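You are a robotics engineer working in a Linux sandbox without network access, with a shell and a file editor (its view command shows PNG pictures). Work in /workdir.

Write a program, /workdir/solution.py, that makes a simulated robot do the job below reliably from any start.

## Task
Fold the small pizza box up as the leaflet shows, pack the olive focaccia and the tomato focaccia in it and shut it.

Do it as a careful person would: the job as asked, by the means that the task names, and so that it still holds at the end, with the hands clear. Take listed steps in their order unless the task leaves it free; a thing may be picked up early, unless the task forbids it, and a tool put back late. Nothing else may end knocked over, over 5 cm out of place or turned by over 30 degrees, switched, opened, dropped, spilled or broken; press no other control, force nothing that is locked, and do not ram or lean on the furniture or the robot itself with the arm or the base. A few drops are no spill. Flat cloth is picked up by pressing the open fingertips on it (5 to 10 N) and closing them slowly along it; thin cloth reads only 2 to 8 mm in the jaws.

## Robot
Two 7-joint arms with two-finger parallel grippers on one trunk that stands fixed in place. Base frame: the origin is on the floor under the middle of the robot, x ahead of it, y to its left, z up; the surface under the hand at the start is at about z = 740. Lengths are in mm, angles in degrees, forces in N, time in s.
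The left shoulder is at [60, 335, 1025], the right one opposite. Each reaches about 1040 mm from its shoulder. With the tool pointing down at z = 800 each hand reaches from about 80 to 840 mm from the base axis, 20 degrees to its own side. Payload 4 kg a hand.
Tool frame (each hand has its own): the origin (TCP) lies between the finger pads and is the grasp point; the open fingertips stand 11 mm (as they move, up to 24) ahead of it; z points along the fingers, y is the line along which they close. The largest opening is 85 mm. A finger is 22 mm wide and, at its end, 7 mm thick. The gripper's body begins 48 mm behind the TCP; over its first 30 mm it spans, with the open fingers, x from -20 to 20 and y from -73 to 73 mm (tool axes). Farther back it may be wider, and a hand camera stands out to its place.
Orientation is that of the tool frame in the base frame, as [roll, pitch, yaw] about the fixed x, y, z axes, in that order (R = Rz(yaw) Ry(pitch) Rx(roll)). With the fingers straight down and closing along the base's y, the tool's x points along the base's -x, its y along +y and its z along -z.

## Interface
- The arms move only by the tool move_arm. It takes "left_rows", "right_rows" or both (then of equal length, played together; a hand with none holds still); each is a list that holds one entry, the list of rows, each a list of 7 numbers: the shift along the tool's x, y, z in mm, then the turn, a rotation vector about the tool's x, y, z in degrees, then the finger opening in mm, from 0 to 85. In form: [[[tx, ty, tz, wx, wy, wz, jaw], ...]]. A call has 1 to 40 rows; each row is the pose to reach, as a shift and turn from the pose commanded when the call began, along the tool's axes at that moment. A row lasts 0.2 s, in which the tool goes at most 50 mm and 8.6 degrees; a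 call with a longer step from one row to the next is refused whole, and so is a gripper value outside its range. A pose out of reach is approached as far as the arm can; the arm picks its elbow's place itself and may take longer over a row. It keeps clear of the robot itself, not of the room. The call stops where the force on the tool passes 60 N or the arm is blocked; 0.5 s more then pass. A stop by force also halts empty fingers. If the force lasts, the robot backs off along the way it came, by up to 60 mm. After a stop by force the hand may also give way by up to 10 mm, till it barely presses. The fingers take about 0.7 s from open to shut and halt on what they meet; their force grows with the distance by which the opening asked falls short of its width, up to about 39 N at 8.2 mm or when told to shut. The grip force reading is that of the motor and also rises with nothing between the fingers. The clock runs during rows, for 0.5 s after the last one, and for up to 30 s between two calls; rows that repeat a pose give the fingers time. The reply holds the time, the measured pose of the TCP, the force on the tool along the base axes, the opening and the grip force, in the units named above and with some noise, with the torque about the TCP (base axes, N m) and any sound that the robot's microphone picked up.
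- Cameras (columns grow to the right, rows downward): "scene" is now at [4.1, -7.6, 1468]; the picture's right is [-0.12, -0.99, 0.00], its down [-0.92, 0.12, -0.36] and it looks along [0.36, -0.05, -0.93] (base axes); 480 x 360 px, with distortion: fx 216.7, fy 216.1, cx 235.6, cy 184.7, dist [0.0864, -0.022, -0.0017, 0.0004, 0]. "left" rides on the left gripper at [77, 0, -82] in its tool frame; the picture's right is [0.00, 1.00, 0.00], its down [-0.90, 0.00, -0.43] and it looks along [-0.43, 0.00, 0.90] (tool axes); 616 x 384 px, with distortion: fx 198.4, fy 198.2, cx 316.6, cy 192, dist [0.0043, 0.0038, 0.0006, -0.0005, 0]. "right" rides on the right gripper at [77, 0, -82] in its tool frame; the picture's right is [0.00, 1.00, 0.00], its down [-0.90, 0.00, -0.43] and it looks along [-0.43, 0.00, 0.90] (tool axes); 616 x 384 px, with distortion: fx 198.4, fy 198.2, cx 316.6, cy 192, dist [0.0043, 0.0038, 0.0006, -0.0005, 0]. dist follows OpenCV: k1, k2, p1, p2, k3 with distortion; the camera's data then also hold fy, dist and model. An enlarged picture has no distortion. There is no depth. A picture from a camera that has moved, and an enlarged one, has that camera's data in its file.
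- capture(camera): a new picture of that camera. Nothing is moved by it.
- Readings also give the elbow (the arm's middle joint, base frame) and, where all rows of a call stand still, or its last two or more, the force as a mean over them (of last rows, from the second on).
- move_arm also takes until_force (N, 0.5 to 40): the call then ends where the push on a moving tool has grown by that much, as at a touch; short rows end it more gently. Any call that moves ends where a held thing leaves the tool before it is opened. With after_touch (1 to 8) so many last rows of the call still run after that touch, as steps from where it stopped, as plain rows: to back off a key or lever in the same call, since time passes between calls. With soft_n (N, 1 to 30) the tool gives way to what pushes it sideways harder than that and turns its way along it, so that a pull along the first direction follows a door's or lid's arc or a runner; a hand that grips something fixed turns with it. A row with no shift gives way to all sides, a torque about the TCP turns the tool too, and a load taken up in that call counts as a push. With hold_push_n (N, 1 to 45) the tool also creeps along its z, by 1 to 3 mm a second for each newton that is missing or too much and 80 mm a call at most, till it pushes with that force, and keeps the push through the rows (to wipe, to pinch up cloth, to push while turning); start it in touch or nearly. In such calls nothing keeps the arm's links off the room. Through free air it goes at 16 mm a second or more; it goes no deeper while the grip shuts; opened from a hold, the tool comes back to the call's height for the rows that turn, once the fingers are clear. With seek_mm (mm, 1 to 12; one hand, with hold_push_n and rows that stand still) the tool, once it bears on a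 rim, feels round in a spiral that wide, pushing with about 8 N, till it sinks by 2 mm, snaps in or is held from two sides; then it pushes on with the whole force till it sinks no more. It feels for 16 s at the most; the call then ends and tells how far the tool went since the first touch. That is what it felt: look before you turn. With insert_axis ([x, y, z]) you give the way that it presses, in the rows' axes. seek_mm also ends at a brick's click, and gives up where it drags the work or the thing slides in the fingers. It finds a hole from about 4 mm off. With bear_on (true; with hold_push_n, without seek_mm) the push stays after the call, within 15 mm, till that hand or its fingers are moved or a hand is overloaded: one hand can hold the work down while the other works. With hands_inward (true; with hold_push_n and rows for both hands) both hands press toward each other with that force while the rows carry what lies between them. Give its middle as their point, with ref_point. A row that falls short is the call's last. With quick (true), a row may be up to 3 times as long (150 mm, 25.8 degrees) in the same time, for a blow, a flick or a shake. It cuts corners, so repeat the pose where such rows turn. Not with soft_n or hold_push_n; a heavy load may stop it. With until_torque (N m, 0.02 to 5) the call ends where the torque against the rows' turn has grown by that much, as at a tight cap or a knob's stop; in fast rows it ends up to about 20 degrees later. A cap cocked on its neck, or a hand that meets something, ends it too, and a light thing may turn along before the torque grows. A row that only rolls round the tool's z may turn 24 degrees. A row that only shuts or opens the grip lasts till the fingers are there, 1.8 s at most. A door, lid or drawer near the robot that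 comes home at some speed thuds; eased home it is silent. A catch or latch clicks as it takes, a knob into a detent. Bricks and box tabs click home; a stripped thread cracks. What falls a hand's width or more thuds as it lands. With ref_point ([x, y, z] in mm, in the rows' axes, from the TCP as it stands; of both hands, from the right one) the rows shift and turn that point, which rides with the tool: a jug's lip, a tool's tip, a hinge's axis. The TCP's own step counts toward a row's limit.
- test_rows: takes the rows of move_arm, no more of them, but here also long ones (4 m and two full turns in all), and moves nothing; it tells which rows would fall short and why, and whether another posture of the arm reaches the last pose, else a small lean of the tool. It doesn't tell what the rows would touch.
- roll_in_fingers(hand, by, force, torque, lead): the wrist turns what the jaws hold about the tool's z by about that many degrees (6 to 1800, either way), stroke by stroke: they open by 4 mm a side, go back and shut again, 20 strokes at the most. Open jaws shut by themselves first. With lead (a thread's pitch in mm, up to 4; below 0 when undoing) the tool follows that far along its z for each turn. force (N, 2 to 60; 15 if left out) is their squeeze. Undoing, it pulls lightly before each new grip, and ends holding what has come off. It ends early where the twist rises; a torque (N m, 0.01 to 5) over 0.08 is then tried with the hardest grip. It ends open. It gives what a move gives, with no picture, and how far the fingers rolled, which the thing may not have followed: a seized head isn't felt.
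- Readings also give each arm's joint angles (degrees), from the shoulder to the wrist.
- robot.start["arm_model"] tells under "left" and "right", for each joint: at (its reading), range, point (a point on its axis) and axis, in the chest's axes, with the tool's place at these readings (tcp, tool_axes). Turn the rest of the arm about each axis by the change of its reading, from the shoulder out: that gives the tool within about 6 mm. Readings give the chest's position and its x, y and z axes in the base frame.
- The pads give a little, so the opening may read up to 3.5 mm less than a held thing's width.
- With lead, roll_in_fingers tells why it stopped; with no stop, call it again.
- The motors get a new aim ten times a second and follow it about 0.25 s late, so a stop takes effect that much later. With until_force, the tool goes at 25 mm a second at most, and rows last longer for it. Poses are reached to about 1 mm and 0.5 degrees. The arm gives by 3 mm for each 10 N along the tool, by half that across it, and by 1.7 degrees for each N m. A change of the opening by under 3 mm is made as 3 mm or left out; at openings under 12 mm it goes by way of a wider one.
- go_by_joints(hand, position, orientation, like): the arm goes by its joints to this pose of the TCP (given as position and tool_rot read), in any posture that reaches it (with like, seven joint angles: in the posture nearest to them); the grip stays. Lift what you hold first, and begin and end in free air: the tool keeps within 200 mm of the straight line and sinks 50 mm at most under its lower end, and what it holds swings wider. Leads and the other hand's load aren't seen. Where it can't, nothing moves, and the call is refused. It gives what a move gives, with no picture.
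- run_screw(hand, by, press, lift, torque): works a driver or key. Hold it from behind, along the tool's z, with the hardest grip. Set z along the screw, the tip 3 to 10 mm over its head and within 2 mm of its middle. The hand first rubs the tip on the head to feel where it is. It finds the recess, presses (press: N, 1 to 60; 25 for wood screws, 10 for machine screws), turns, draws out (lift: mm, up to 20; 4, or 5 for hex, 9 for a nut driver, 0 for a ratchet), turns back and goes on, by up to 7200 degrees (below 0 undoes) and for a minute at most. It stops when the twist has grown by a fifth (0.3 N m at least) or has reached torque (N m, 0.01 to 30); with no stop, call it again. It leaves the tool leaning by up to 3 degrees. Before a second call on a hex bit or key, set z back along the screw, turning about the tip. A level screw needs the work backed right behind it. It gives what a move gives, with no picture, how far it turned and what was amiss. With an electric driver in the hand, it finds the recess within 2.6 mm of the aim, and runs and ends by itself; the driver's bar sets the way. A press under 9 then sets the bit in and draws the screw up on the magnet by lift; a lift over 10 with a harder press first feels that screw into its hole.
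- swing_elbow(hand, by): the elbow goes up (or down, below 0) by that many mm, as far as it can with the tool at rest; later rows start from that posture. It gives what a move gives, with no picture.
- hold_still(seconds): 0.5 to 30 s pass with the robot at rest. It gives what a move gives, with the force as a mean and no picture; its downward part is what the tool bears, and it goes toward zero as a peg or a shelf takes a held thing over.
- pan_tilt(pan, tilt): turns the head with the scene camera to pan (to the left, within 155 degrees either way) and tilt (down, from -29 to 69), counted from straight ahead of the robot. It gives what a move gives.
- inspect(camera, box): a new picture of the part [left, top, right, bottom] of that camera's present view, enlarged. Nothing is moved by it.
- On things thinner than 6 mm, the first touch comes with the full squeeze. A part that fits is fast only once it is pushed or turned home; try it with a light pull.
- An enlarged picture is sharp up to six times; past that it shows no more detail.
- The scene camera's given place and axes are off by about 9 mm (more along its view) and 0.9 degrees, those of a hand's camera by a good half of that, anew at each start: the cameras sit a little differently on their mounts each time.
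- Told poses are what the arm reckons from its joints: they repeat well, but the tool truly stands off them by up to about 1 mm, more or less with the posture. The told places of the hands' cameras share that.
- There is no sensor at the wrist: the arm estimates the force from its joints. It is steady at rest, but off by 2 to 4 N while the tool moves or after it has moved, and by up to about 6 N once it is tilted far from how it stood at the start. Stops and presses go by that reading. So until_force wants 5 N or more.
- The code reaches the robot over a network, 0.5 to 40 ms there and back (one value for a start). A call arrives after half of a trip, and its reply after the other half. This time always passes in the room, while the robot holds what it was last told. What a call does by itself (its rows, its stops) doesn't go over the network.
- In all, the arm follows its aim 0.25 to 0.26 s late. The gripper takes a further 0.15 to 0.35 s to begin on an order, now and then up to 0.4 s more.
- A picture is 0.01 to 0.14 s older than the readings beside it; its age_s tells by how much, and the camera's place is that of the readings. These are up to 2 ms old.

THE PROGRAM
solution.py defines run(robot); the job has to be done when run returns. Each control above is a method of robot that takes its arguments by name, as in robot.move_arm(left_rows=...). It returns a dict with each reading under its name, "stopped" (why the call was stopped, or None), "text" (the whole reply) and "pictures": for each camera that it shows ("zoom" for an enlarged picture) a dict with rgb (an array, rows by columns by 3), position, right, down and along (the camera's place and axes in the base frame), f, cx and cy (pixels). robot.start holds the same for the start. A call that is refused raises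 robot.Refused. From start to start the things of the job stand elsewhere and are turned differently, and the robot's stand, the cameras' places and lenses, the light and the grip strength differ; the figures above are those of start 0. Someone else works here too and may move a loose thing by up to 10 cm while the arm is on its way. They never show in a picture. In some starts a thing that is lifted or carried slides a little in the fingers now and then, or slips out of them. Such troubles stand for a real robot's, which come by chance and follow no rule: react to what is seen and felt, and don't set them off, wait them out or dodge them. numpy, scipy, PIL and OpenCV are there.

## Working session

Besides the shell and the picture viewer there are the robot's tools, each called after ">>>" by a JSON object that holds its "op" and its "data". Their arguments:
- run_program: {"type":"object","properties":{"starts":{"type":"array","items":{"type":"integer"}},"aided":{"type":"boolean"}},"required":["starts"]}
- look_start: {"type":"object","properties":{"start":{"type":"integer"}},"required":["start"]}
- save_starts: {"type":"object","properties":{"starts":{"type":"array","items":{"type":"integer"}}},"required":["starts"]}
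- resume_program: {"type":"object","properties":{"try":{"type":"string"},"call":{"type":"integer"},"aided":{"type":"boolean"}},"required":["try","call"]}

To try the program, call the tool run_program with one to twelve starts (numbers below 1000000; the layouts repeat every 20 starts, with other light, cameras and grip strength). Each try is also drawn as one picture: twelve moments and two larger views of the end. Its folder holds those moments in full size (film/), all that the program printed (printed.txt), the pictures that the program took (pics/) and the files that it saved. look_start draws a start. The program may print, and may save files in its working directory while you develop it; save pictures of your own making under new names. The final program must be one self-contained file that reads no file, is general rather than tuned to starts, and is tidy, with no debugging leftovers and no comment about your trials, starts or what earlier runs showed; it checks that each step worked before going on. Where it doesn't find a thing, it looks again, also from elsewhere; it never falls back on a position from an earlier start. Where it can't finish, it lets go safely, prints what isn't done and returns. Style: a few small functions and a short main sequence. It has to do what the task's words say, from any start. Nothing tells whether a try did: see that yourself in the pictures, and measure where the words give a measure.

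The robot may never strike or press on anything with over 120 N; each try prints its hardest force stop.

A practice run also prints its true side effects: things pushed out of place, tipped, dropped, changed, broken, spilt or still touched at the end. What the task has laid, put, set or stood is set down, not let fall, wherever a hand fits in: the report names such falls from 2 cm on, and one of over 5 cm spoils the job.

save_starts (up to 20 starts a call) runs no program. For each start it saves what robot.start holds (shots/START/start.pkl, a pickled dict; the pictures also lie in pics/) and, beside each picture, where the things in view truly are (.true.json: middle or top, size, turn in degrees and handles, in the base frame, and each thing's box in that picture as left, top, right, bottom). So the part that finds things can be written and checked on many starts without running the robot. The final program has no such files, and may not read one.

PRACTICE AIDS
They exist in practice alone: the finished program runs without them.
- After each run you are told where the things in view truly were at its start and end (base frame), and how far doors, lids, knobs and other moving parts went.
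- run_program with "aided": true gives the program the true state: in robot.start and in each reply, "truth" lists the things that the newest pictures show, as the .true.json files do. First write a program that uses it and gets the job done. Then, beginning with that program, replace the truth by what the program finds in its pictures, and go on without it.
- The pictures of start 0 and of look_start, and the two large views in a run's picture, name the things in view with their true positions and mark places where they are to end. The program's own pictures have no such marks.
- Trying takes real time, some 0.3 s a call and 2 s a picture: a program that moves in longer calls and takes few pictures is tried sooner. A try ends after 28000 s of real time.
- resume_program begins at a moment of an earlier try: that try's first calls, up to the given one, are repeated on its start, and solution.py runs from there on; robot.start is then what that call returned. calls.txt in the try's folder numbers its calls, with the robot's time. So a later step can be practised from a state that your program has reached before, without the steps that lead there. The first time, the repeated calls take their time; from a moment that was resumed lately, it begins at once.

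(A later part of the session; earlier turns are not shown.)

>>> {"op": "resume_program", "data": {"try": "025_start8", "call": 38, "aided": true}}

```text
start 8: the program ran to its end; ended at 169 s after 37 calls; force stops 0; side effects: none; picture: runs/026_start8/film.png
truly, at the start (base frame, mm): small pizza box middle [515.0, 166.0, 741.0], turned -92.0 degrees; olive focaccia middle [566.0, -148.0, 758.0], turned 90.0 degrees; small pizza box inside top [517.0, 166.0, 743.0], turned -92.0 degrees; tomato focaccia middle [562.0, -64.0, 758.0], turned 94.0 degrees; focaccia board middle [564.0, -106.0, 744.0], turned 92.0 degrees; small pizza box left side middle [519.0, 280.0, 741.0], turned to 0.0 degrees (shut 90.0, open 0.0); small pizza box left front ear middle [412.0, 283.0, 741.0], turned to -0.0 degrees (shut 90.0, open 0.0); small pizza box front wall middle [409.0, 170.0, 741.0], turned to -0.0 degrees (shut 90.0, open 0.0); small pizza box wall top middle [381.0, 171.0, 741.0], turned to -0.0 degrees (shut 90.0, open 0.0); small pizza box left back ear middle [625.0, 276.0, 741.0], turned to 0.0 degrees (shut 90.0, open 0.0); small pizza box back wall middle [622.0, 162.0, 741.0], turned to -0.0 degrees (shut 90.0, open 0.0); small pizza box inner wall middle [354.0, 172.0, 741.0], turned to 0.0 degrees (shut 90.0, open 0.0); small pizza box right side middle [511.0, 52.0, 741.0], turned to 0.0 degrees (shut 90.0, open 0.0); small pizza box right front ear middle [404.0, 56.0, 741.0], turned to -0.0 degrees (shut 90.0, open 0.0); small pizza box right back ear middle [617.0, 49.0, 741.0], turned to 0.0 degrees (shut 90.0, open 0.0); small yellow t-shirt middle [698.0, -411.0, 772.0], its own corners (two of the hem, then the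 upper outer ends) [[619.0, -415.0, 741.0], [691.0, -407.0, 741.0], [747.0, -509.0, 741.0], [643.0, -334.0, 741.0]], the middle of its top edge [782.0, -434.0, 745.0], 21% lying open
truly, at the end (base frame, mm): small pizza box middle [514.0, 166.0, 742.0], turned -92.0 degrees; olive focaccia middle [566.0, -148.0, 758.0], turned 90.0 degrees; small pizza box inside top [516.0, 166.0, 743.0], turned -92.0 degrees; tomato focaccia middle [562.0, -64.0, 758.0], turned 94.0 degrees; small pizza box right front ear middle [439.0, 86.0, 779.0], turned to 101.2 degrees (shut 90.0, open 0.0); small pizza box right side middle [511.0, 61.0, 760.0], turned to 50.3 degrees (shut 90.0, open 0.0); focaccia board middle [564.0, -106.0, 744.0], turned 92.0 degrees; small pizza box left side middle [517.0, 270.0, 761.0], turned to 50.9 degrees (shut 90.0, open 0.0); small pizza box inner wall middle [437.0, 168.0, 804.0], turned to 14.0 degrees (shut 90.0, open 0.0); small pizza box left front ear middle [444.0, 250.0, 779.0], turned to 100.9 degrees (shut 90.0, open 0.0); small pizza box left back ear middle [604.0, 247.0, 777.0], turned to 70.0 degrees (shut 90.0, open 0.0); small pizza box right back ear middle [599.0, 78.0, 777.0], turned to 69.9 degrees (shut 90.0, open 0.0); small pizza box wall top middle [415.0, 169.0, 789.0], turned to 68.0 degrees (shut 90.0, open 0.0); small pizza box front wall middle [422.0, 169.0, 764.0], turned to 65.6 degrees (shut 90.0, open 0.0); small pizza box back wall middle [620.0, 163.0, 742.0], turned to 0.0 degrees (shut 90.0, open 0.0); pizza box leaflet middle [695.0, 598.0, 873.0], turned -80.0 degrees
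truly, parts that move: small pizza box left side turns from 90 (shut) to 0 (open) degrees: 0 at the start, 0 to 133.8 on the way, 50.9 at the end; small pizza box left front ear turns from 90 (shut) to 0 (open) degrees: -0 at the start, -0 to 171 on the way, 100.9 at the end; small pizza box front wall turns from 90 (shut) to 0 (open) degrees: -0 at the start, -0 to 117.9 on the way, 65.6 at the end; small pizza box wall top turns from 90 (shut) to 0 (open) degrees: -0 at the start, -0 to 122.4 on the way, 68 at the end; small pizza box left back ear turns from 90 (shut) to 0 (open) degrees: 0 at the start, 0 to 140.5 on the way, 70 at the end; small pizza box back wall turns from 90 (shut) to 0 (open) degrees: -0 at the start, -0 to -0 on the way, 0 at the end; small pizza box inner wall turns from 90 (shut) to 0 (open) degrees: 0 at the start, 0 to 35.6 on the way, 14 at the end; small pizza box right side turns from 90 (shut) to 0 (open) degrees: 0 at the start, 0 to 132.5 on the way, 50.3 at the end
BE=70 LFE=71 LS=63 RBE=70 RFE=70 RS=62 WT=16 |l F=[4,1,27] e=[5,0,10] |r F=[-16,-2,8] e=[-12,2,1]
[released] [517,166,741],-92,0 IW=8 LBE=70 LFE=71 LS=63 RBE=70 RFE=70 RS=62 WT=2
[curled] [517,166,741],-92,0 IW=36 LBE=70 LFE=71 LS=63 RBE=70 RFE=70 RS=62 WT=17 |l F=[3,1,28] e=[6,-1,10] |r F=[-10,0,4] e=[-7,2,0]
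[released] [517,166,741],-92,0 IW=14 LBE=70 LFE=71 LS=63 RBE=70 RFE=70 RS=62 WT=4
[raise] [517,166,741],-92,0 FW=16 IW=24 LBE=70 LFE=71 LS=63 RBE=70 RFE=70 RS=62 WT=10 |r F=[-3,-1,-1] e=[0,0,-2]
[raise] [517,165,741],-92,0 FW=43 IW=27 LBE=70 LFE=71 LS=63 RBE=70 RFE=70 RS=62 WT=12 |r F=[-5,-1,2]
[raise] [517,165,741],-92,0 FW=84 IW=27 LBE=70 LFE=89 LS=62 RBE=70 RFE=89 RS=61 WT=12 |r F=[-3,1,4]
[crease] [517,165,741],-92,0 FW=102 IW=31 LBE=70 LFE=121 LS=62 RBE=70 RFE=121 RS=62 WT=16 |r F=[-10,0,10] e=[-4,2,5]
[crease] [517,165,741],-92,0 FW=106 IW=32 LBE=70 LFE=132 LS=61 RBE=70 RFE=131 RS=61 WT=18 |r F=[-14,-2,18] e=[-5,4,12]
[crease] [517,165,741],-92,0 FW=109 IW=31 LBE=70 LFE=138 LS=58 RBE=70 RFE=138 RS=58 WT=18 |r F=[-14,0,17] e=[-6,6,12]
[front] [517,165,741],-92,0 FW=58 IW=15 LBE=70 LFE=76 LS=57 RBE=70 RFE=75 RS=57 WT=6
[roll (3,82,25,60) 60] [517,165,741],-92,0 FW=90 IW=15 LBE=70 LFE=93 LS=57 RBE=70 RFE=93 RS=57 WT=7 |r F=[-2,-2,1]
[roll (20,68,25,60) 61] [517,165,741],-92,0 FW=102 IW=21 LBE=70 LFE=116 LS=58 RBE=70 RFE=116 RS=58 WT=11 |r F=[-3,-1,6]
[roll (32,57,25,50) 51] [517,165,741],-92,0 FW=110 IW=29 LBE=70 LFE=142 LS=58 RBE=70 RFE=142 RS=57 WT=18 |r F=[-2,-1,8] e=[1,1,4]
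[roll (39,51,25,48) 48] [517,165,741],-92,0 FW=115 IW=30 LBE=70 LFE=153 LS=55 RBE=70 RFE=153 RS=55 WT=27 |r F=[-4,-1,7] e=[0,1,3]
[roll (37,34,20,43) 44] [517,165,741],-92,0 FW=118 IW=30 LBE=70 LFE=160 LS=52 RBE=70 RFE=160 RS=52 WT=57 |r F=[1,-1,10] e=[5,1,7]
[roll (29,21,12,33) 35] [517,165,741],-92,0 FW=118 IW=22 LBE=70 LFE=171 LS=50 RBE=70 RFE=171 RS=50 WT=89 |r F=[4,-2,15] e=[8,1,10]
[roll (18,14,5,21) 26] [517,165,741],-92,0 FW=114 IW=14 LBE=70 LFE=170 LS=50 RBE=70 RFE=170 RS=50 WT=102 |r F=[9,-3,20] e=[14,0,17]
[roll (13,12,2,15) 22] [517,165,741],-92,0 FW=109 IW=2 LBE=70 LFE=169 LS=50 RBE=70 RFE=169 RS=50 WT=120 |r F=[5,-5,28] e=[12,1,20]
[roll (8,12,0,9) 21] [517,165,741],-92,0 FW=107 IW=2 LBE=70 LFE=169 LS=50 RBE=70 RFE=169 RS=50 WT=122 |r F=[6,-4,28] e=[13,1,21]
[locked] [517,165,741],-92,0 FW=66 IW=14 LBE=70 LFE=101 LS=51 RBE=70 RFE=102 RS=50 WT=68
[end] [514,166,742],-92,0 FW=66 IW=14 LBE=70 LFE=101 LS=51 RBE=70 RFE=101 RS=50 WT=68 |l F=[-2,-1,0] |r F=[-1,-1,1]
```

```bash
cd /workdir; ls dev; cat dev/lib.py
```

```text
e1.py
e10.py
e2.py
e3.py
e4.py
e5.py
e6.py
e7.py
e8.py
e9.py
lib.py
m1.py
m2.py
mk.sh
mont.py
p.sh
steps.py
vis.py
import json
import numpy as np
import cv2
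from PIL import Image
from scipy.spatial.transform import Rotation as Rot, Slerp

def pose(p, R):
    T = np.eye(4); T[:3, :3] = R; T[:3, 3] = p
    return T
def unit(v):
    v = np.asarray(v, float); return v / np.linalg.norm(v)
def aim(z, x):
    """tool rotation with fingers along z and camera side toward x"""
    z = unit(z); x = np.asarray(x, float); x = unit(x - z * (x @ z))
    return np.column_stack([x, np.cross(z, x), z])
def rotv(axis, deg):
    return Rot.from_rotvec(unit(axis) * np.radians(deg)).as_matrix()

class Bot:
    def __init__(s, robot):
        s.r = robot; s.last = robot.start; s.truth = {}
        s.cmd = {h: s.meas(h) for h in ('left', 'right')}
        s.jaw = {h: min(85., s.last[h + '_opening']) for h in ('left', 'right')}
        s.note(robot.start); s.n = 0
    def note(s, r):
        s.last = {**s.last, **r}
        for t in r.get('truth') or []:
            s.truth[t['name'].replace('small pizza box ', '')] = t
        return r
    def meas(s, h):
        return pose(s.last[h + '_position'], Rot.from_euler('xyz', s.last[h + '_tool_rot'], degrees=True).as_matrix())
    def force(s, h): return np.array(s.last[h + '_contact_force'])
    def go(s, left=None, right=None, step=40., turn=8., **kw):
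        """left/right: list of (T, jaw) waypoints (same count)"""
        ways = {h: w for h, w in (('left', left), ('right', right)) if w is not None}
        n = max(len(w) for w in ways.values())
        path = {h: [] for h in ways}; cur = {h: (s.cmd[h], s.jaw[h]) for h in ways}
        for i in range(n):
            nxt = {h: w[min(i, len(w) - 1)] for h, w in ways.items()}
            nxt = {h: (cur[h][0] if T is None else T, cur[h][1] if j is None else j) for h, (T, j) in nxt.items()}
            k = 1
            for h in ways:
                A, B = cur[h][0], nxt[h][0]
                k = max(k, np.ceil(np.linalg.norm(B[:3, 3] - A[:3, 3]) / step - 1e-6), np.ceil(np.degrees(Rot.from_matrix(A[:3, :3].T @ B[:3, :3]).magnitude()) / turn - 1e-6))
            for h in ways:
                (A, ja), (B, jb) = cur[h], nxt[h]
                w = Rot.from_matrix(A[:3, :3].T @ B[:3, :3]).as_rotvec()
                for t in np.arange(1, k + 1) / k:
                    path[h].append((pose(A[:3, 3] + t * (B[:3, 3] - A[:3, 3]), A[:3, :3] @ Rot.from_rotvec(w * t).as_matrix()), jb))
            cur = nxt
        m = len(next(iter(path.values())))
        i = 0
        while i < m:
            j = min(m, i + 40)
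            for h in ways:
                for q in range(i, j):
                    if Rot.from_matrix(s.cmd[h][:3, :3].T @ path[h][q][0][:3, :3]).magnitude() > 2.9:
                        j = min(j, q); break
            args = {h + '_rows': [[s.row(h, T, jw) for T, jw in path[h][i:j]]] for h in ways}
            r = s.note(s.r.move_arm(**args, **kw))
            for h in ways: s.cmd[h], s.jaw[h] = path[h][j - 1]
            short = [l for l in r['text'].split('\n') if 'reach' in l or 'short' in l]
            if short:
                print('   SHORT', short)
                for h in ways: s.cmd[h] = s.meas(h)
                break
            if r['stopped'] or 'hold_push_n' in kw or 'soft_n' in kw:
                for h in s.cmd if r['stopped'] else ways: s.cmd[h] = s.meas(h)
            if r['stopped'] and 'held thing left' in r['stopped']:
                k = i + int(r['stopped'].split('row ')[1].split()[0]) - 1
                return s.go(**{h: path[h][k:] for h in ways}, step=step, turn=turn, **kw)
            if r['stopped']:
                if 'changed by as much' not in r['stopped']: print('   stopped:', r['stopped'])
                break
            i = j
        return s.last
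    def row(s, h, T, jaw):
        D = np.linalg.inv(s.cmd[h]) @ T
        return [float(x) for x in (*D[:3, 3], *np.degrees(Rot.from_matrix(D[:3, :3]).as_rotvec()), jaw)]
    def one(s, h, way, **kw): return s.go(**{h: way}, **kw)
    def box(s):
        t = s.truth['small pizza box']
        a, b = s.truth.get('left side'), s.truth.get('right side')
        return pose([*t['centre'][:2], 740.], rotv([0, 0, 1], t['yaw']))
    def angles(s):
        return ' '.join(f"{''.join(w[0] for w in n.split()).upper()}={t['now']:.0f}" for n, t in sorted(s.truth.items()) if abs(t.get('now', 0)) > 1)
    def say(s, tag, hands='lr'):
        b = s.truth.get('small pizza box', {})
        out = f"[{tag}] {[int(v) for v in b.get('centre')]},{b.get('yaw'):.0f},{b.get('tilt')} {s.angles()}"
        for h in ('left', 'right'):
            if h[0] in hands:
                e = s.meas(h)[:3, 3] - s.cmd[h][:3, 3]
                out += f" |{h[0]} F={s.force(h).round().astype(int).tolist()}" + (f" e={e.round().astype(int).tolist()}" if np.abs(e).max() > 1.5 else '')
        print(out.replace(', ', ','))
        extra = [l for l in s.last['text'].split('\n') if not l.startswith(('time_s', 'left_', 'right_', 'chest', 'head pan', 'left joints allow', 'right joints allow', 'stopped in')) and 'cx and cy' not in l]
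        if extra: print('     TEXT', extra)
    def zoom(s, P, half=130, cam='scene', name=None):
        if not hasattr(s, 'scene'): s.scene = s.note(s.r.capture(camera='scene'))['pictures']['scene']
        p = s.scene if cam == 'scene' else s.note(s.r.capture(camera=cam))['pictures'][cam]
        d = np.array(P, float) - p['position']; z = d @ p['along']
        u, v = p['cx'] + p['f'] * (d @ p['right']) / z, p['cy'] + p['f'] * (d @ p['down']) / z
        w = p['f'] * half / z
        H, W = p['rgb'].shape[:2]
        r = s.note(s.r.inspect(camera=cam, box=[int(max(0, u - w * 1.33)), int(max(0, v - w)), int(min(W, u + w * 1.33)), int(min(H, v + w))]))
        return r['pictures']['zoom']

def tip(o): return 24 - (56.7 - np.sqrt(57 ** 2 - (o / 2 - 5.5) ** 2))
def put(B, R, local, P):
    """pose with tool rotation R (box axes) such that the tool point `local` is at box point P"""
    return B @ pose(np.asarray(P, float) - R @ np.asarray(local, float), R)
def shift(T, d):
    T = T.copy(); T[:3, 3] += d; return T
S = lambda a: np.sin(np.radians(a))
C = lambda a: np.cos(np.radians(a))
def refresh(b):
    b.note(b.r.capture(camera='scene'))
def away(b):
    b.r.pan_tilt(pan=-150, tilt=-20)
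def jgo(b, h, T, like=None):
    kw = {'like': like} if like else {}
    r = b.note(b.r.go_by_joints(hand=h, position=[float(v) for v in T[:3, 3]], orientation=[float(v) for v in Rot.from_matrix(T[:3, :3]).as_euler('xyz', degrees=True)], **kw))
    b.cmd[h] = T if not r['stopped'] else b.meas(h)
    print(h, [round(v) for v in r[h + '_joint angles']], r['stopped'] or '')
```

```bash
cd /workdir; cat dev/steps.py; cat dev/m1.py; cat dev/m2.py; cat dev/mk.sh; cat dev/mont.py; cat dev/vis.py
```

```text
HAND = {1: 'right', -1: 'left'}
def lean(toward, deg, camera):
    """tool rotation (box axes): pointing down, its wrist leaning toward the direction `toward` (x, y)"""
    t = unit([*toward, 0])
    return aim(-t * S(deg) - np.array([0, 0, C(deg)]), [*camera, 0])
def pad(R, toward, jaw):
    """tool point: tip edge of the pad of the finger that lies toward (x, y)"""
    return np.array([0, np.sign(R[:2, 1] @ toward) * jaw / 2, tip(jaw)])
def pad_at(B, R, toward, jaw, P): return (put(B, R, pad(R, toward, jaw), P), jaw)
def tips_at(B, R, jaw, P): return (put(B, R, [0, 0, tip(jaw)], P), jaw)
SHOULDER = {'left': np.array([60, 335.]), 'right': np.array([60, -335.])}
def pressed(h, w, depth):
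    T, jaw = w
    back = unit([*(SHOULDER[h] - T[:2, 3]), 0])
    return (shift(T, back * .25 * depth - [0, 0, depth]), jaw)
def rise(b, h, z=880):
    T = b.cmd[h].copy(); T[2, 3] = max(T[2, 3], z); return (T, None)

def side_hold(B, s, z, x=5):
    return tips_at(B, lean([-s, 0], 22, [-s, 0]), 70, [s * x, 0, z])
def press(b, h, at, force, bias=(0, 0, 0)):
    b.one(h, [at(8), pressed(h, at(5), 10)], step=7)
    depth = np.clip(10 * force / max(b.force(h)[2], 8), 6, 28)
    T, jaw = pressed(h, at(5), depth)
    b.one(h, [(shift(T, bias), jaw)], step=5)

def fold_side(b, B, s):
    h, o = HAND[s], HAND[-s]
    def W(x, z, t=5): return pad_at(B, lean([s, 0], t, [0, 1]), [s, 0], 50, [s * x, 0, z])
    def arc(a, pre, dz, t=5): return W(89 + 49.5 * C(a) - pre, 49.5 * S(a) + dz, t)
    b.go(**{h: [rise(b, h), W(147, 120), W(147, 25)], o: [rise(b, o), side_hold(B, s, 120), side_hold(B, s, 25)]})
    press(b, o, lambda z: side_hold(B, s, z), 35, B[:3, 0] * s * 3)
    b.one(h, [W(147, 6), W(147, -3.5)], step=7)
    b.one(h, [W(124.5, -3.5)], step=5)
    b.one(h, [arc(a, 14, -3.5) for a in range(4, 45, 4)])
    b.say('lifted')
    b.one(h, [W(146, 24), W(146, 2)], step=12)
    b.one(h, [W(131, 2)] + [arc(a, 8, -14) for a in range(26, 67, 8)] + [W(88, 31, 8), W(78, 28, 14), W(63, 25, 24)], step=7)
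    b.one(h, [W(80, 32, 22), W(116, 34, 22), W(135, 75, 22)], step=14)
    b.say('side', '')

def fold_ears(b, B, s, phi=66):
    h = HAND[s]
    u, n = np.array([s * C(phi), 0, S(phi)]), np.array([-s * S(phi), 0, C(phi)])
    for e in (-1, 1):
        def W(a, up=17, r=42):
            R = lean([s, 0], np.interp(a, [0, 100], [30, 3]), [0, 1])
            return tips_at(B, R, 0, np.array([s * 89, e * (78 + r * C(a)), 1.5]) + n * r * S(a) + u * up)
        b.one(h, [W(-32, 80), W(-32, 24)], step=25)
        b.one(h, [W(0, 18)] + [W(a) for a in (25, 50, 75, 100, 125)], step=10)
        b.one(h, [W(100), W(70), W(40, 22), W(35, 80)], step=18)
    b.say('ears', '')

def front_hold(B, z, y=40):
    return tips_at(B, lean([0, 1], 15, [0, 1]), 50, [0, y, z])

def front_tool(t, side=0):
    return rotv([0, 1, 0], side) @ lean([0, -1], t, [-1, 0])

def raise_front(b, B):
    h, o = 'right', 'left'
    def W(y, z, t=5, jaw=50, side=0): return pad_at(B, front_tool(t, side), [0, -1], jaw, [0, -81 + y, z])
    b.go(**{h: [rise(b, h), (shift(W(-114, 140)[0], B[:3, 0] * 160), 50), W(-114, 140)], o: [rise(b, o)]})
    b.go(**{h: [W(-114, 100), W(-114, 25)], o: [front_hold(B, 140), front_hold(B, 25)]})
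    press(b, o, lambda z: front_hold(B, z), 30, B[:3, 1] * -3)
    for k in range(2):
        b.one(h, [W(-114, 6), W(-114, -3.5)], step=7)
        b.one(h, [W(-90, -3.5)], step=5)
        b.one(h, [W(-88, 12), W(-82, 24), W(-75, 30)], step=4)
        b.say('curled')
        b.one(h, [W(-112, 24)], step=14)
        b.say('released', '')
    b.one(h, [W(-112, 10, 25, 60, 15), W(-108, 6, 25, 60, 15), W(-93, 6, 25, 60, 15)], step=8)
    for g in ((10, 20, 30), (40, 50, 60), (70, 80, 90, 100)):
        b.one(h, [W(-np.interp(a, [10, 60], [93, 87]) * C(a), np.interp(a, [10, 60], [93, 87]) * S(a), 25, 60, 15) for a in g], step=8)
        b.say('raise', 'r')
    for g in (((30, 80), (40, 66)), ((43, 52),), ((41, 42),)):
        b.one(h, [W(y, z, 20, 60, 15) for y, z in g], step=6)
        b.say('crease', 'r')
    b.one(h, [W(20, 75, 20, 60, 15), W(-40, 95, 25, 60, 15), W(-130, 85, 25, 60, 15)], step=14)
    b.say('front', '')

def roll_front(b, B):
    h = 'right'
    def W(y, z, t, jaw): return pad_at(B, front_tool(t, 15), [0, 1], jaw, [0, -81 + y, z])
    b.one(h, [W(-55, 80, 25, 60)])
    for g in (((-25, 80, 25, 60), (3, 82, 25, 60)), ((13, 76, 25, 60), (20, 68, 25, 60)), ((27, 62, 25, 55), (32, 57, 25, 50)), ((39, 51, 25, 48),),
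              ((40, 42, 22, 46), (37, 34, 20, 43)), ((34, 27, 17, 39), (29, 21, 12, 33)), ((24, 17, 8, 27), (18, 14, 5, 21)), ((13, 12, 2, 15), (13, 12, 2, 15)), ((8, 12, 0, 9),) * 3):
        b.one(h, [W(*p) for p in g], step=6)
        b.say(f'roll {g[-1]} {b.last[h + "_opening"]:.0f}', 'r')
    b.one(h, [(None, 30)]); b.one(h, [W(18, 80, 0, 30)], step=20)
    b.say('locked', '')

def drag(b, B, G):
    def at(B, s, z):
        P = B @ [s * 114, 0, z, 1]
        back = unit([*(SHOULDER[HAND[s]] - P[:2]), 0])
        return tips_at(np.eye(4), lean(back[:2], 10, [1, -s]), 0, P[:3])
    b.go(**{HAND[s]: [rise(b, HAND[s]), at(B, s, 100), at(B, s, 20)] for s in (1, -1)})
    b.go(**{HAND[s]: [at(B, s, 8), at(B, s, -1)] for s in (1, -1)}, step=7)
    b.say('drag on')
    w = Rot.from_matrix(B[:3, :3].T @ G[:3, :3]).as_rotvec()
    path = [pose(B[:3, 3] + t * (G[:3, 3] - B[:3, 3]), B[:3, :3] @ Rot.from_rotvec(w * t).as_matrix()) for t in np.linspace(0, 1, 13)[1:]]
    b.go(**{HAND[s]: [at(T, s, -1) for T in path] for s in (1, -1)}, step=12)
    b.say('dragged')
    b.go(**{HAND[s]: [at(G, s, 100)] for s in (1, -1)}, step=25)

def run(robot):
    b = Bot(robot)
    B = b.box(); c = B[:3, 3]
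    jgo(b, 'left', side_hold(B, 1, 200, -80)[0], [0, 30, 0, 90, 0, 60, -110])
    jgo(b, 'right', tips_at(B, lean([1, 0], 3, [0, 1]), 85, [150, 0, 200])[0], [0, 30, 0, 90, 0, 60, -30])
    refresh(b)
    B = b.box(); c = B[:3, 3]
    fold_side(b, B, 1)
    fold_side(b, b.box(), -1)
    fold_ears(b, b.box(), -1)
    B = b.box()
    b.go(left=[rise(b, 'left'), side_hold(B, 1, 120), side_hold(B, 1, 25)], right=[rise(b, 'right'), tips_at(B, lean([1, 0], 22, [0, 1]), 0, [140, -118, 120])])
    press(b, 'left', lambda z: side_hold(B, 1, z), 15)
    fold_ears(b, B, 1)
    raise_front(b, b.box())
    roll_front(b, b.box())
    b.go(left=[rise(b, 'left'), (shift(front_hold(B, 200, 0)[0], [0, 200, 0]), None)], right=[(shift(b.cmd['right'], [0, 0, 60]), None), (shift(b.cmd['right'], [0, -200, 60]), None)])
    b.zoom(c + [0, 0, 20], 120)
    b.say('end')

def run(robot):
    b = Bot(robot)
    refresh(b)
    B = b.box(); c = B[:3, 3]
    raise_front(b, b.box())
    roll_front(b, b.box())
    b.go(left=[rise(b, 'left'), (shift(front_hold(B, 200, 0)[0], [0, 200, 0]), None)], right=[(shift(b.cmd['right'], [0, 0, 60]), None), (shift(b.cmd['right'], [0, -200, 60]), None)])
    b.zoom(c + [0, 0, 20], 120)
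    b.say('end')
#!/bin/bash
cd /workdir; cat dev/lib.py "$@" > solution.py; python3 -m py_compile solution.py
import sys,glob
from PIL import Image, ImageDraw
# usage: mont.py run pattern cols [scale] [first] [last]
run=sorted(glob.glob(f'/workdir/runs/{int(sys.argv[1]):03d}_*'))[0] if sys.argv[1].isdigit() else sorted(glob.glob('/workdir/runs/*'))[int(sys.argv[1][1:] or 1)*-1]
fs=sorted(glob.glob(f'{run}/pics/*{sys.argv[2]}*.png')) if sys.argv[2]!='film' else sorted(glob.glob(f'{run}/film/*.png'))
cols=int(sys.argv[3]); sc=float(sys.argv[4]) if len(sys.argv)>4 else 1
a=int(sys.argv[5]) if len(sys.argv)>5 else 0; e=int(sys.argv[6]) if len(sys.argv)>6 else None
fs=fs[a:e]
ims=[Image.open(f) for f in fs]
ims=[i.resize((int(i.width*sc),int(i.height*sc)),Image.LANCZOS) for i in ims]
w=max(i.width for i in ims); h=max(i.height for i in ims)
W=Image.new('RGB',(w*cols,h*((len(ims)+cols-1)//cols)))
for k,(i,f) in enumerate(zip(ims,fs)):
    W.paste(i,((k%cols)*w,(k//cols)*h)); d=ImageDraw.Draw(W); d.rectangle([(k%cols)*w,(k//cols)*h,(k%cols)*w+70,(k//cols)*h+12],fill='black'); d.text(((k%cols)*w+2,(k//cols)*h),f.split('/')[-1][:-4],fill='yellow')
W.save('/tmp/m.png'); print(run,len(ims),W.size)
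import json, numpy as np, cv2
from PIL import Image
def load(f):
    p=json.load(open(f[:-4]+'.json')); p={k:(np.array(v) if isinstance(v,list) else v) for k,v in p.items()}
    p['rgb']=np.array(Image.open(f).convert('RGB')); return p
def project(p,P):
    d=np.asarray(P,float)-p['position']; z=d@p['along']; x=d@p['right']/z; y=d@p['down']/z
    if p.get('dist') is not None:
        k1,k2,p1,p2,k3=p['dist']; r=x*x+y*y; g=1+k1*r+k2*r*r+k3*r**3
        x,y=x*g+2*p1*x*y+p2*(r+2*x*x), y*g+p1*(r+2*y*y)+2*p2*x*y
    return np.stack([p['cx']+p['f']*x,p['cy']+p.get('fy',p['f'])*y],-1)
def rect(p,c,yaw,xr,yr,s,z=743):
    X,Y=np.meshgrid(np.arange(xr[0],xr[1],1/s),np.arange(yr[1],yr[0],-1/s)); a=np.radians(yaw)
    P=np.stack([c[0]+X*np.cos(a)-Y*np.sin(a),c[1]+X*np.sin(a)+Y*np.cos(a),np.full_like(X,z)],-1)
    uv=project(p,P).astype(np.float32)
    return cv2.remap(p['rgb'],uv[...,0],uv[...,1],cv2.INTER_CUBIC)
```

View /workdir/start0/pics/000_scene.png

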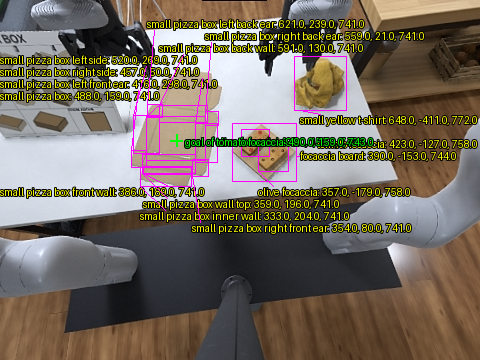

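```bash
cd /workdir; ls runs/026_start8 runs/026_start8/pics runs/026_start8/film; cat runs/026_start8/printed.txt; cat runs/025_start8/calls.txt | cut -c1-140 | tail -45
```

```text
runs/026_start8:
calls.txt
film
film.png
pics
printed.txt
solution.py

runs/026_start8/film:
00_0s.png
01_23s.png
02_40s.png
03_54s.png
04_70s.png
05_82s.png
06_101s.png
07_107s.png
08_124s.png
09_140s.png
10_165s.png
11_169s.png

runs/026_start8/pics:
055_scene.json
055_scene.png
097_scene.json
097_scene.png
098_zoom.json
098_zoom.png
[curled] [517,166,741],-92,0 IW=25 LBE=70 LFE=71 LS=63 RBE=70 RFE=70 RS=62 WT=16 |l F=[4,1,27] e=[5,0,10] |r F=[-16,-2,8] e=[-12,2,1]
[released] [517,166,741],-92,0 IW=8 LBE=70 LFE=71 LS=63 RBE=70 RFE=70 RS=62 WT=2
[curled] [517,166,741],-92,0 IW=36 LBE=70 LFE=71 LS=63 RBE=70 RFE=70 RS=62 WT=17 |l F=[3,1,28] e=[6,-1,10] |r F=[-10,0,4] e=[-7,2,0]
[released] [517,166,741],-92,0 IW=14 LBE=70 LFE=71 LS=63 RBE=70 RFE=70 RS=62 WT=4
[raise] [517,166,741],-92,0 FW=16 IW=24 LBE=70 LFE=71 LS=63 RBE=70 RFE=70 RS=62 WT=10 |r F=[-3,-1,-1] e=[0,0,-2]
[raise] [517,165,741],-92,0 FW=43 IW=27 LBE=70 LFE=71 LS=63 RBE=70 RFE=70 RS=62 WT=12 |r F=[-5,-1,2]
[raise] [517,165,741],-92,0 FW=84 IW=27 LBE=70 LFE=89 LS=62 RBE=70 RFE=89 RS=61 WT=12 |r F=[-3,1,4]
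[crease] [517,165,741],-92,0 FW=102 IW=31 LBE=70 LFE=121 LS=62 RBE=70 RFE=121 RS=62 WT=16 |r F=[-10,0,10] e=[-4,2,5]
[crease] [517,165,741],-92,0 FW=106 IW=32 LBE=70 LFE=132 LS=61 RBE=70 RFE=131 RS=61 WT=18 |r F=[-14,-2,18] e=[-5,4,12]
[crease] [517,165,741],-92,0 FW=109 IW=31 LBE=70 LFE=138 LS=58 RBE=70 RFE=138 RS=58 WT=18 |r F=[-14,0,17] e=[-6,6,12]
[front] [517,165,741],-92,0 FW=58 IW=15 LBE=70 LFE=76 LS=57 RBE=70 RFE=75 RS=57 WT=6
[roll (3,82,25,60) 60] [517,165,741],-92,0 FW=90 IW=15 LBE=70 LFE=93 LS=57 RBE=70 RFE=93 RS=57 WT=7 |r F=[-2,-2,1]
[roll (20,68,25,60) 61] [517,165,741],-92,0 FW=102 IW=21 LBE=70 LFE=116 LS=58 RBE=70 RFE=116 RS=58 WT=11 |r F=[-3,-1,6]
[roll (32,57,25,50) 51] [517,165,741],-92,0 FW=110 IW=29 LBE=70 LFE=142 LS=58 RBE=70 RFE=142 RS=57 WT=18 |r F=[-2,-1,8] e=[1,1,4]
[roll (39,51,25,48) 48] [517,165,741],-92,0 FW=115 IW=30 LBE=70 LFE=153 LS=55 RBE=70 RFE=153 RS=55 WT=27 |r F=[-4,-1,7] e=[0,1,3]
[roll (37,34,20,43) 44] [517,165,741],-92,0 FW=118 IW=30 LBE=70 LFE=160 LS=52 RBE=70 RFE=160 RS=52 WT=57 |r F=[1,-1,10] e=[5,1,7]
[roll (29,21,12,33) 35] [517,165,741],-92,0 FW=118 IW=22 LBE=70 LFE=171 LS=50 RBE=70 RFE=171 RS=50 WT=89 |r F=[4,-2,15] e=[8,1,10]
[roll (18,14,5,21) 26] [517,165,741],-92,0 FW=114 IW=14 LBE=70 LFE=170 LS=50 RBE=70 RFE=170 RS=50 WT=102 |r F=[9,-3,20] e=[14,0,17]
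[roll (13,12,2,15) 22] [517,165,741],-92,0 FW=109 IW=2 LBE=70 LFE=169 LS=50 RBE=70 RFE=169 RS=50 WT=120 |r F=[5,-5,28] e=[12,1,20]
[roll (8,12,0,9) 21] [517,165,741],-92,0 FW=107 IW=2 LBE=70 LFE=169 LS=50 RBE=70 RFE=169 RS=50 WT=122 |r F=[6,-4,28] e=[13,1,21]
[locked] [517,165,741],-92,0 FW=66 IW=14 LBE=70 LFE=101 LS=51 RBE=70 RFE=102 RS=50 WT=68
[end] [514,166,742],-92,0 FW=66 IW=14 LBE=70 LFE=101 LS=51 RBE=70 RFE=101 RS=50 WT=68 |l F=[-2,-1,0] |r F=[-1,-1,1]
27 79.7 s move_arm
28 82.2 s move_arm
29 83.3 s move_arm
30 87.2 s move_arm
31 89.3 s move_arm
32 90.5 s move_arm
33 92.2 s move_arm
34 95.7 s move_arm
35 98.2 s move_arm
36 101.3 s move_arm
37 104.8 s move_arm
38 107.3 s move_arm
39 108.3 s move_arm
40 112.6 s move_arm
41 116.8 s move_arm
42 119.1 s move_arm
43 120.7 s move_arm
44 122.2 s move_arm
45 123.7 s move_arm
46 126.9 s move_arm
47 128.0 s move_arm
48 129.6 s move_arm
49 131.1 s move_arm
50 133.8 s move_arm
51 134.9 s move_arm
52 136.9 s move_arm
53 138.8 s move_arm
54 140.5 s move_arm
55 142.6 s move_arm
56 145.7 s move_arm
57 146.5 s move_arm
58 150.2 s move_arm
59 151.9 s move_arm
60 153.4 s move_arm
61 154.5 s move_arm
62 155.9 s move_arm
63 157.3 s move_arm
64 158.7 s move_arm
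65 159.8 s move_arm
66 161.8 s move_arm
67 163.2 s move_arm
68 164.6 s move_arm
69 167.7 s move_arm
70 167.7 s capture
71 167.7 s inspect
```

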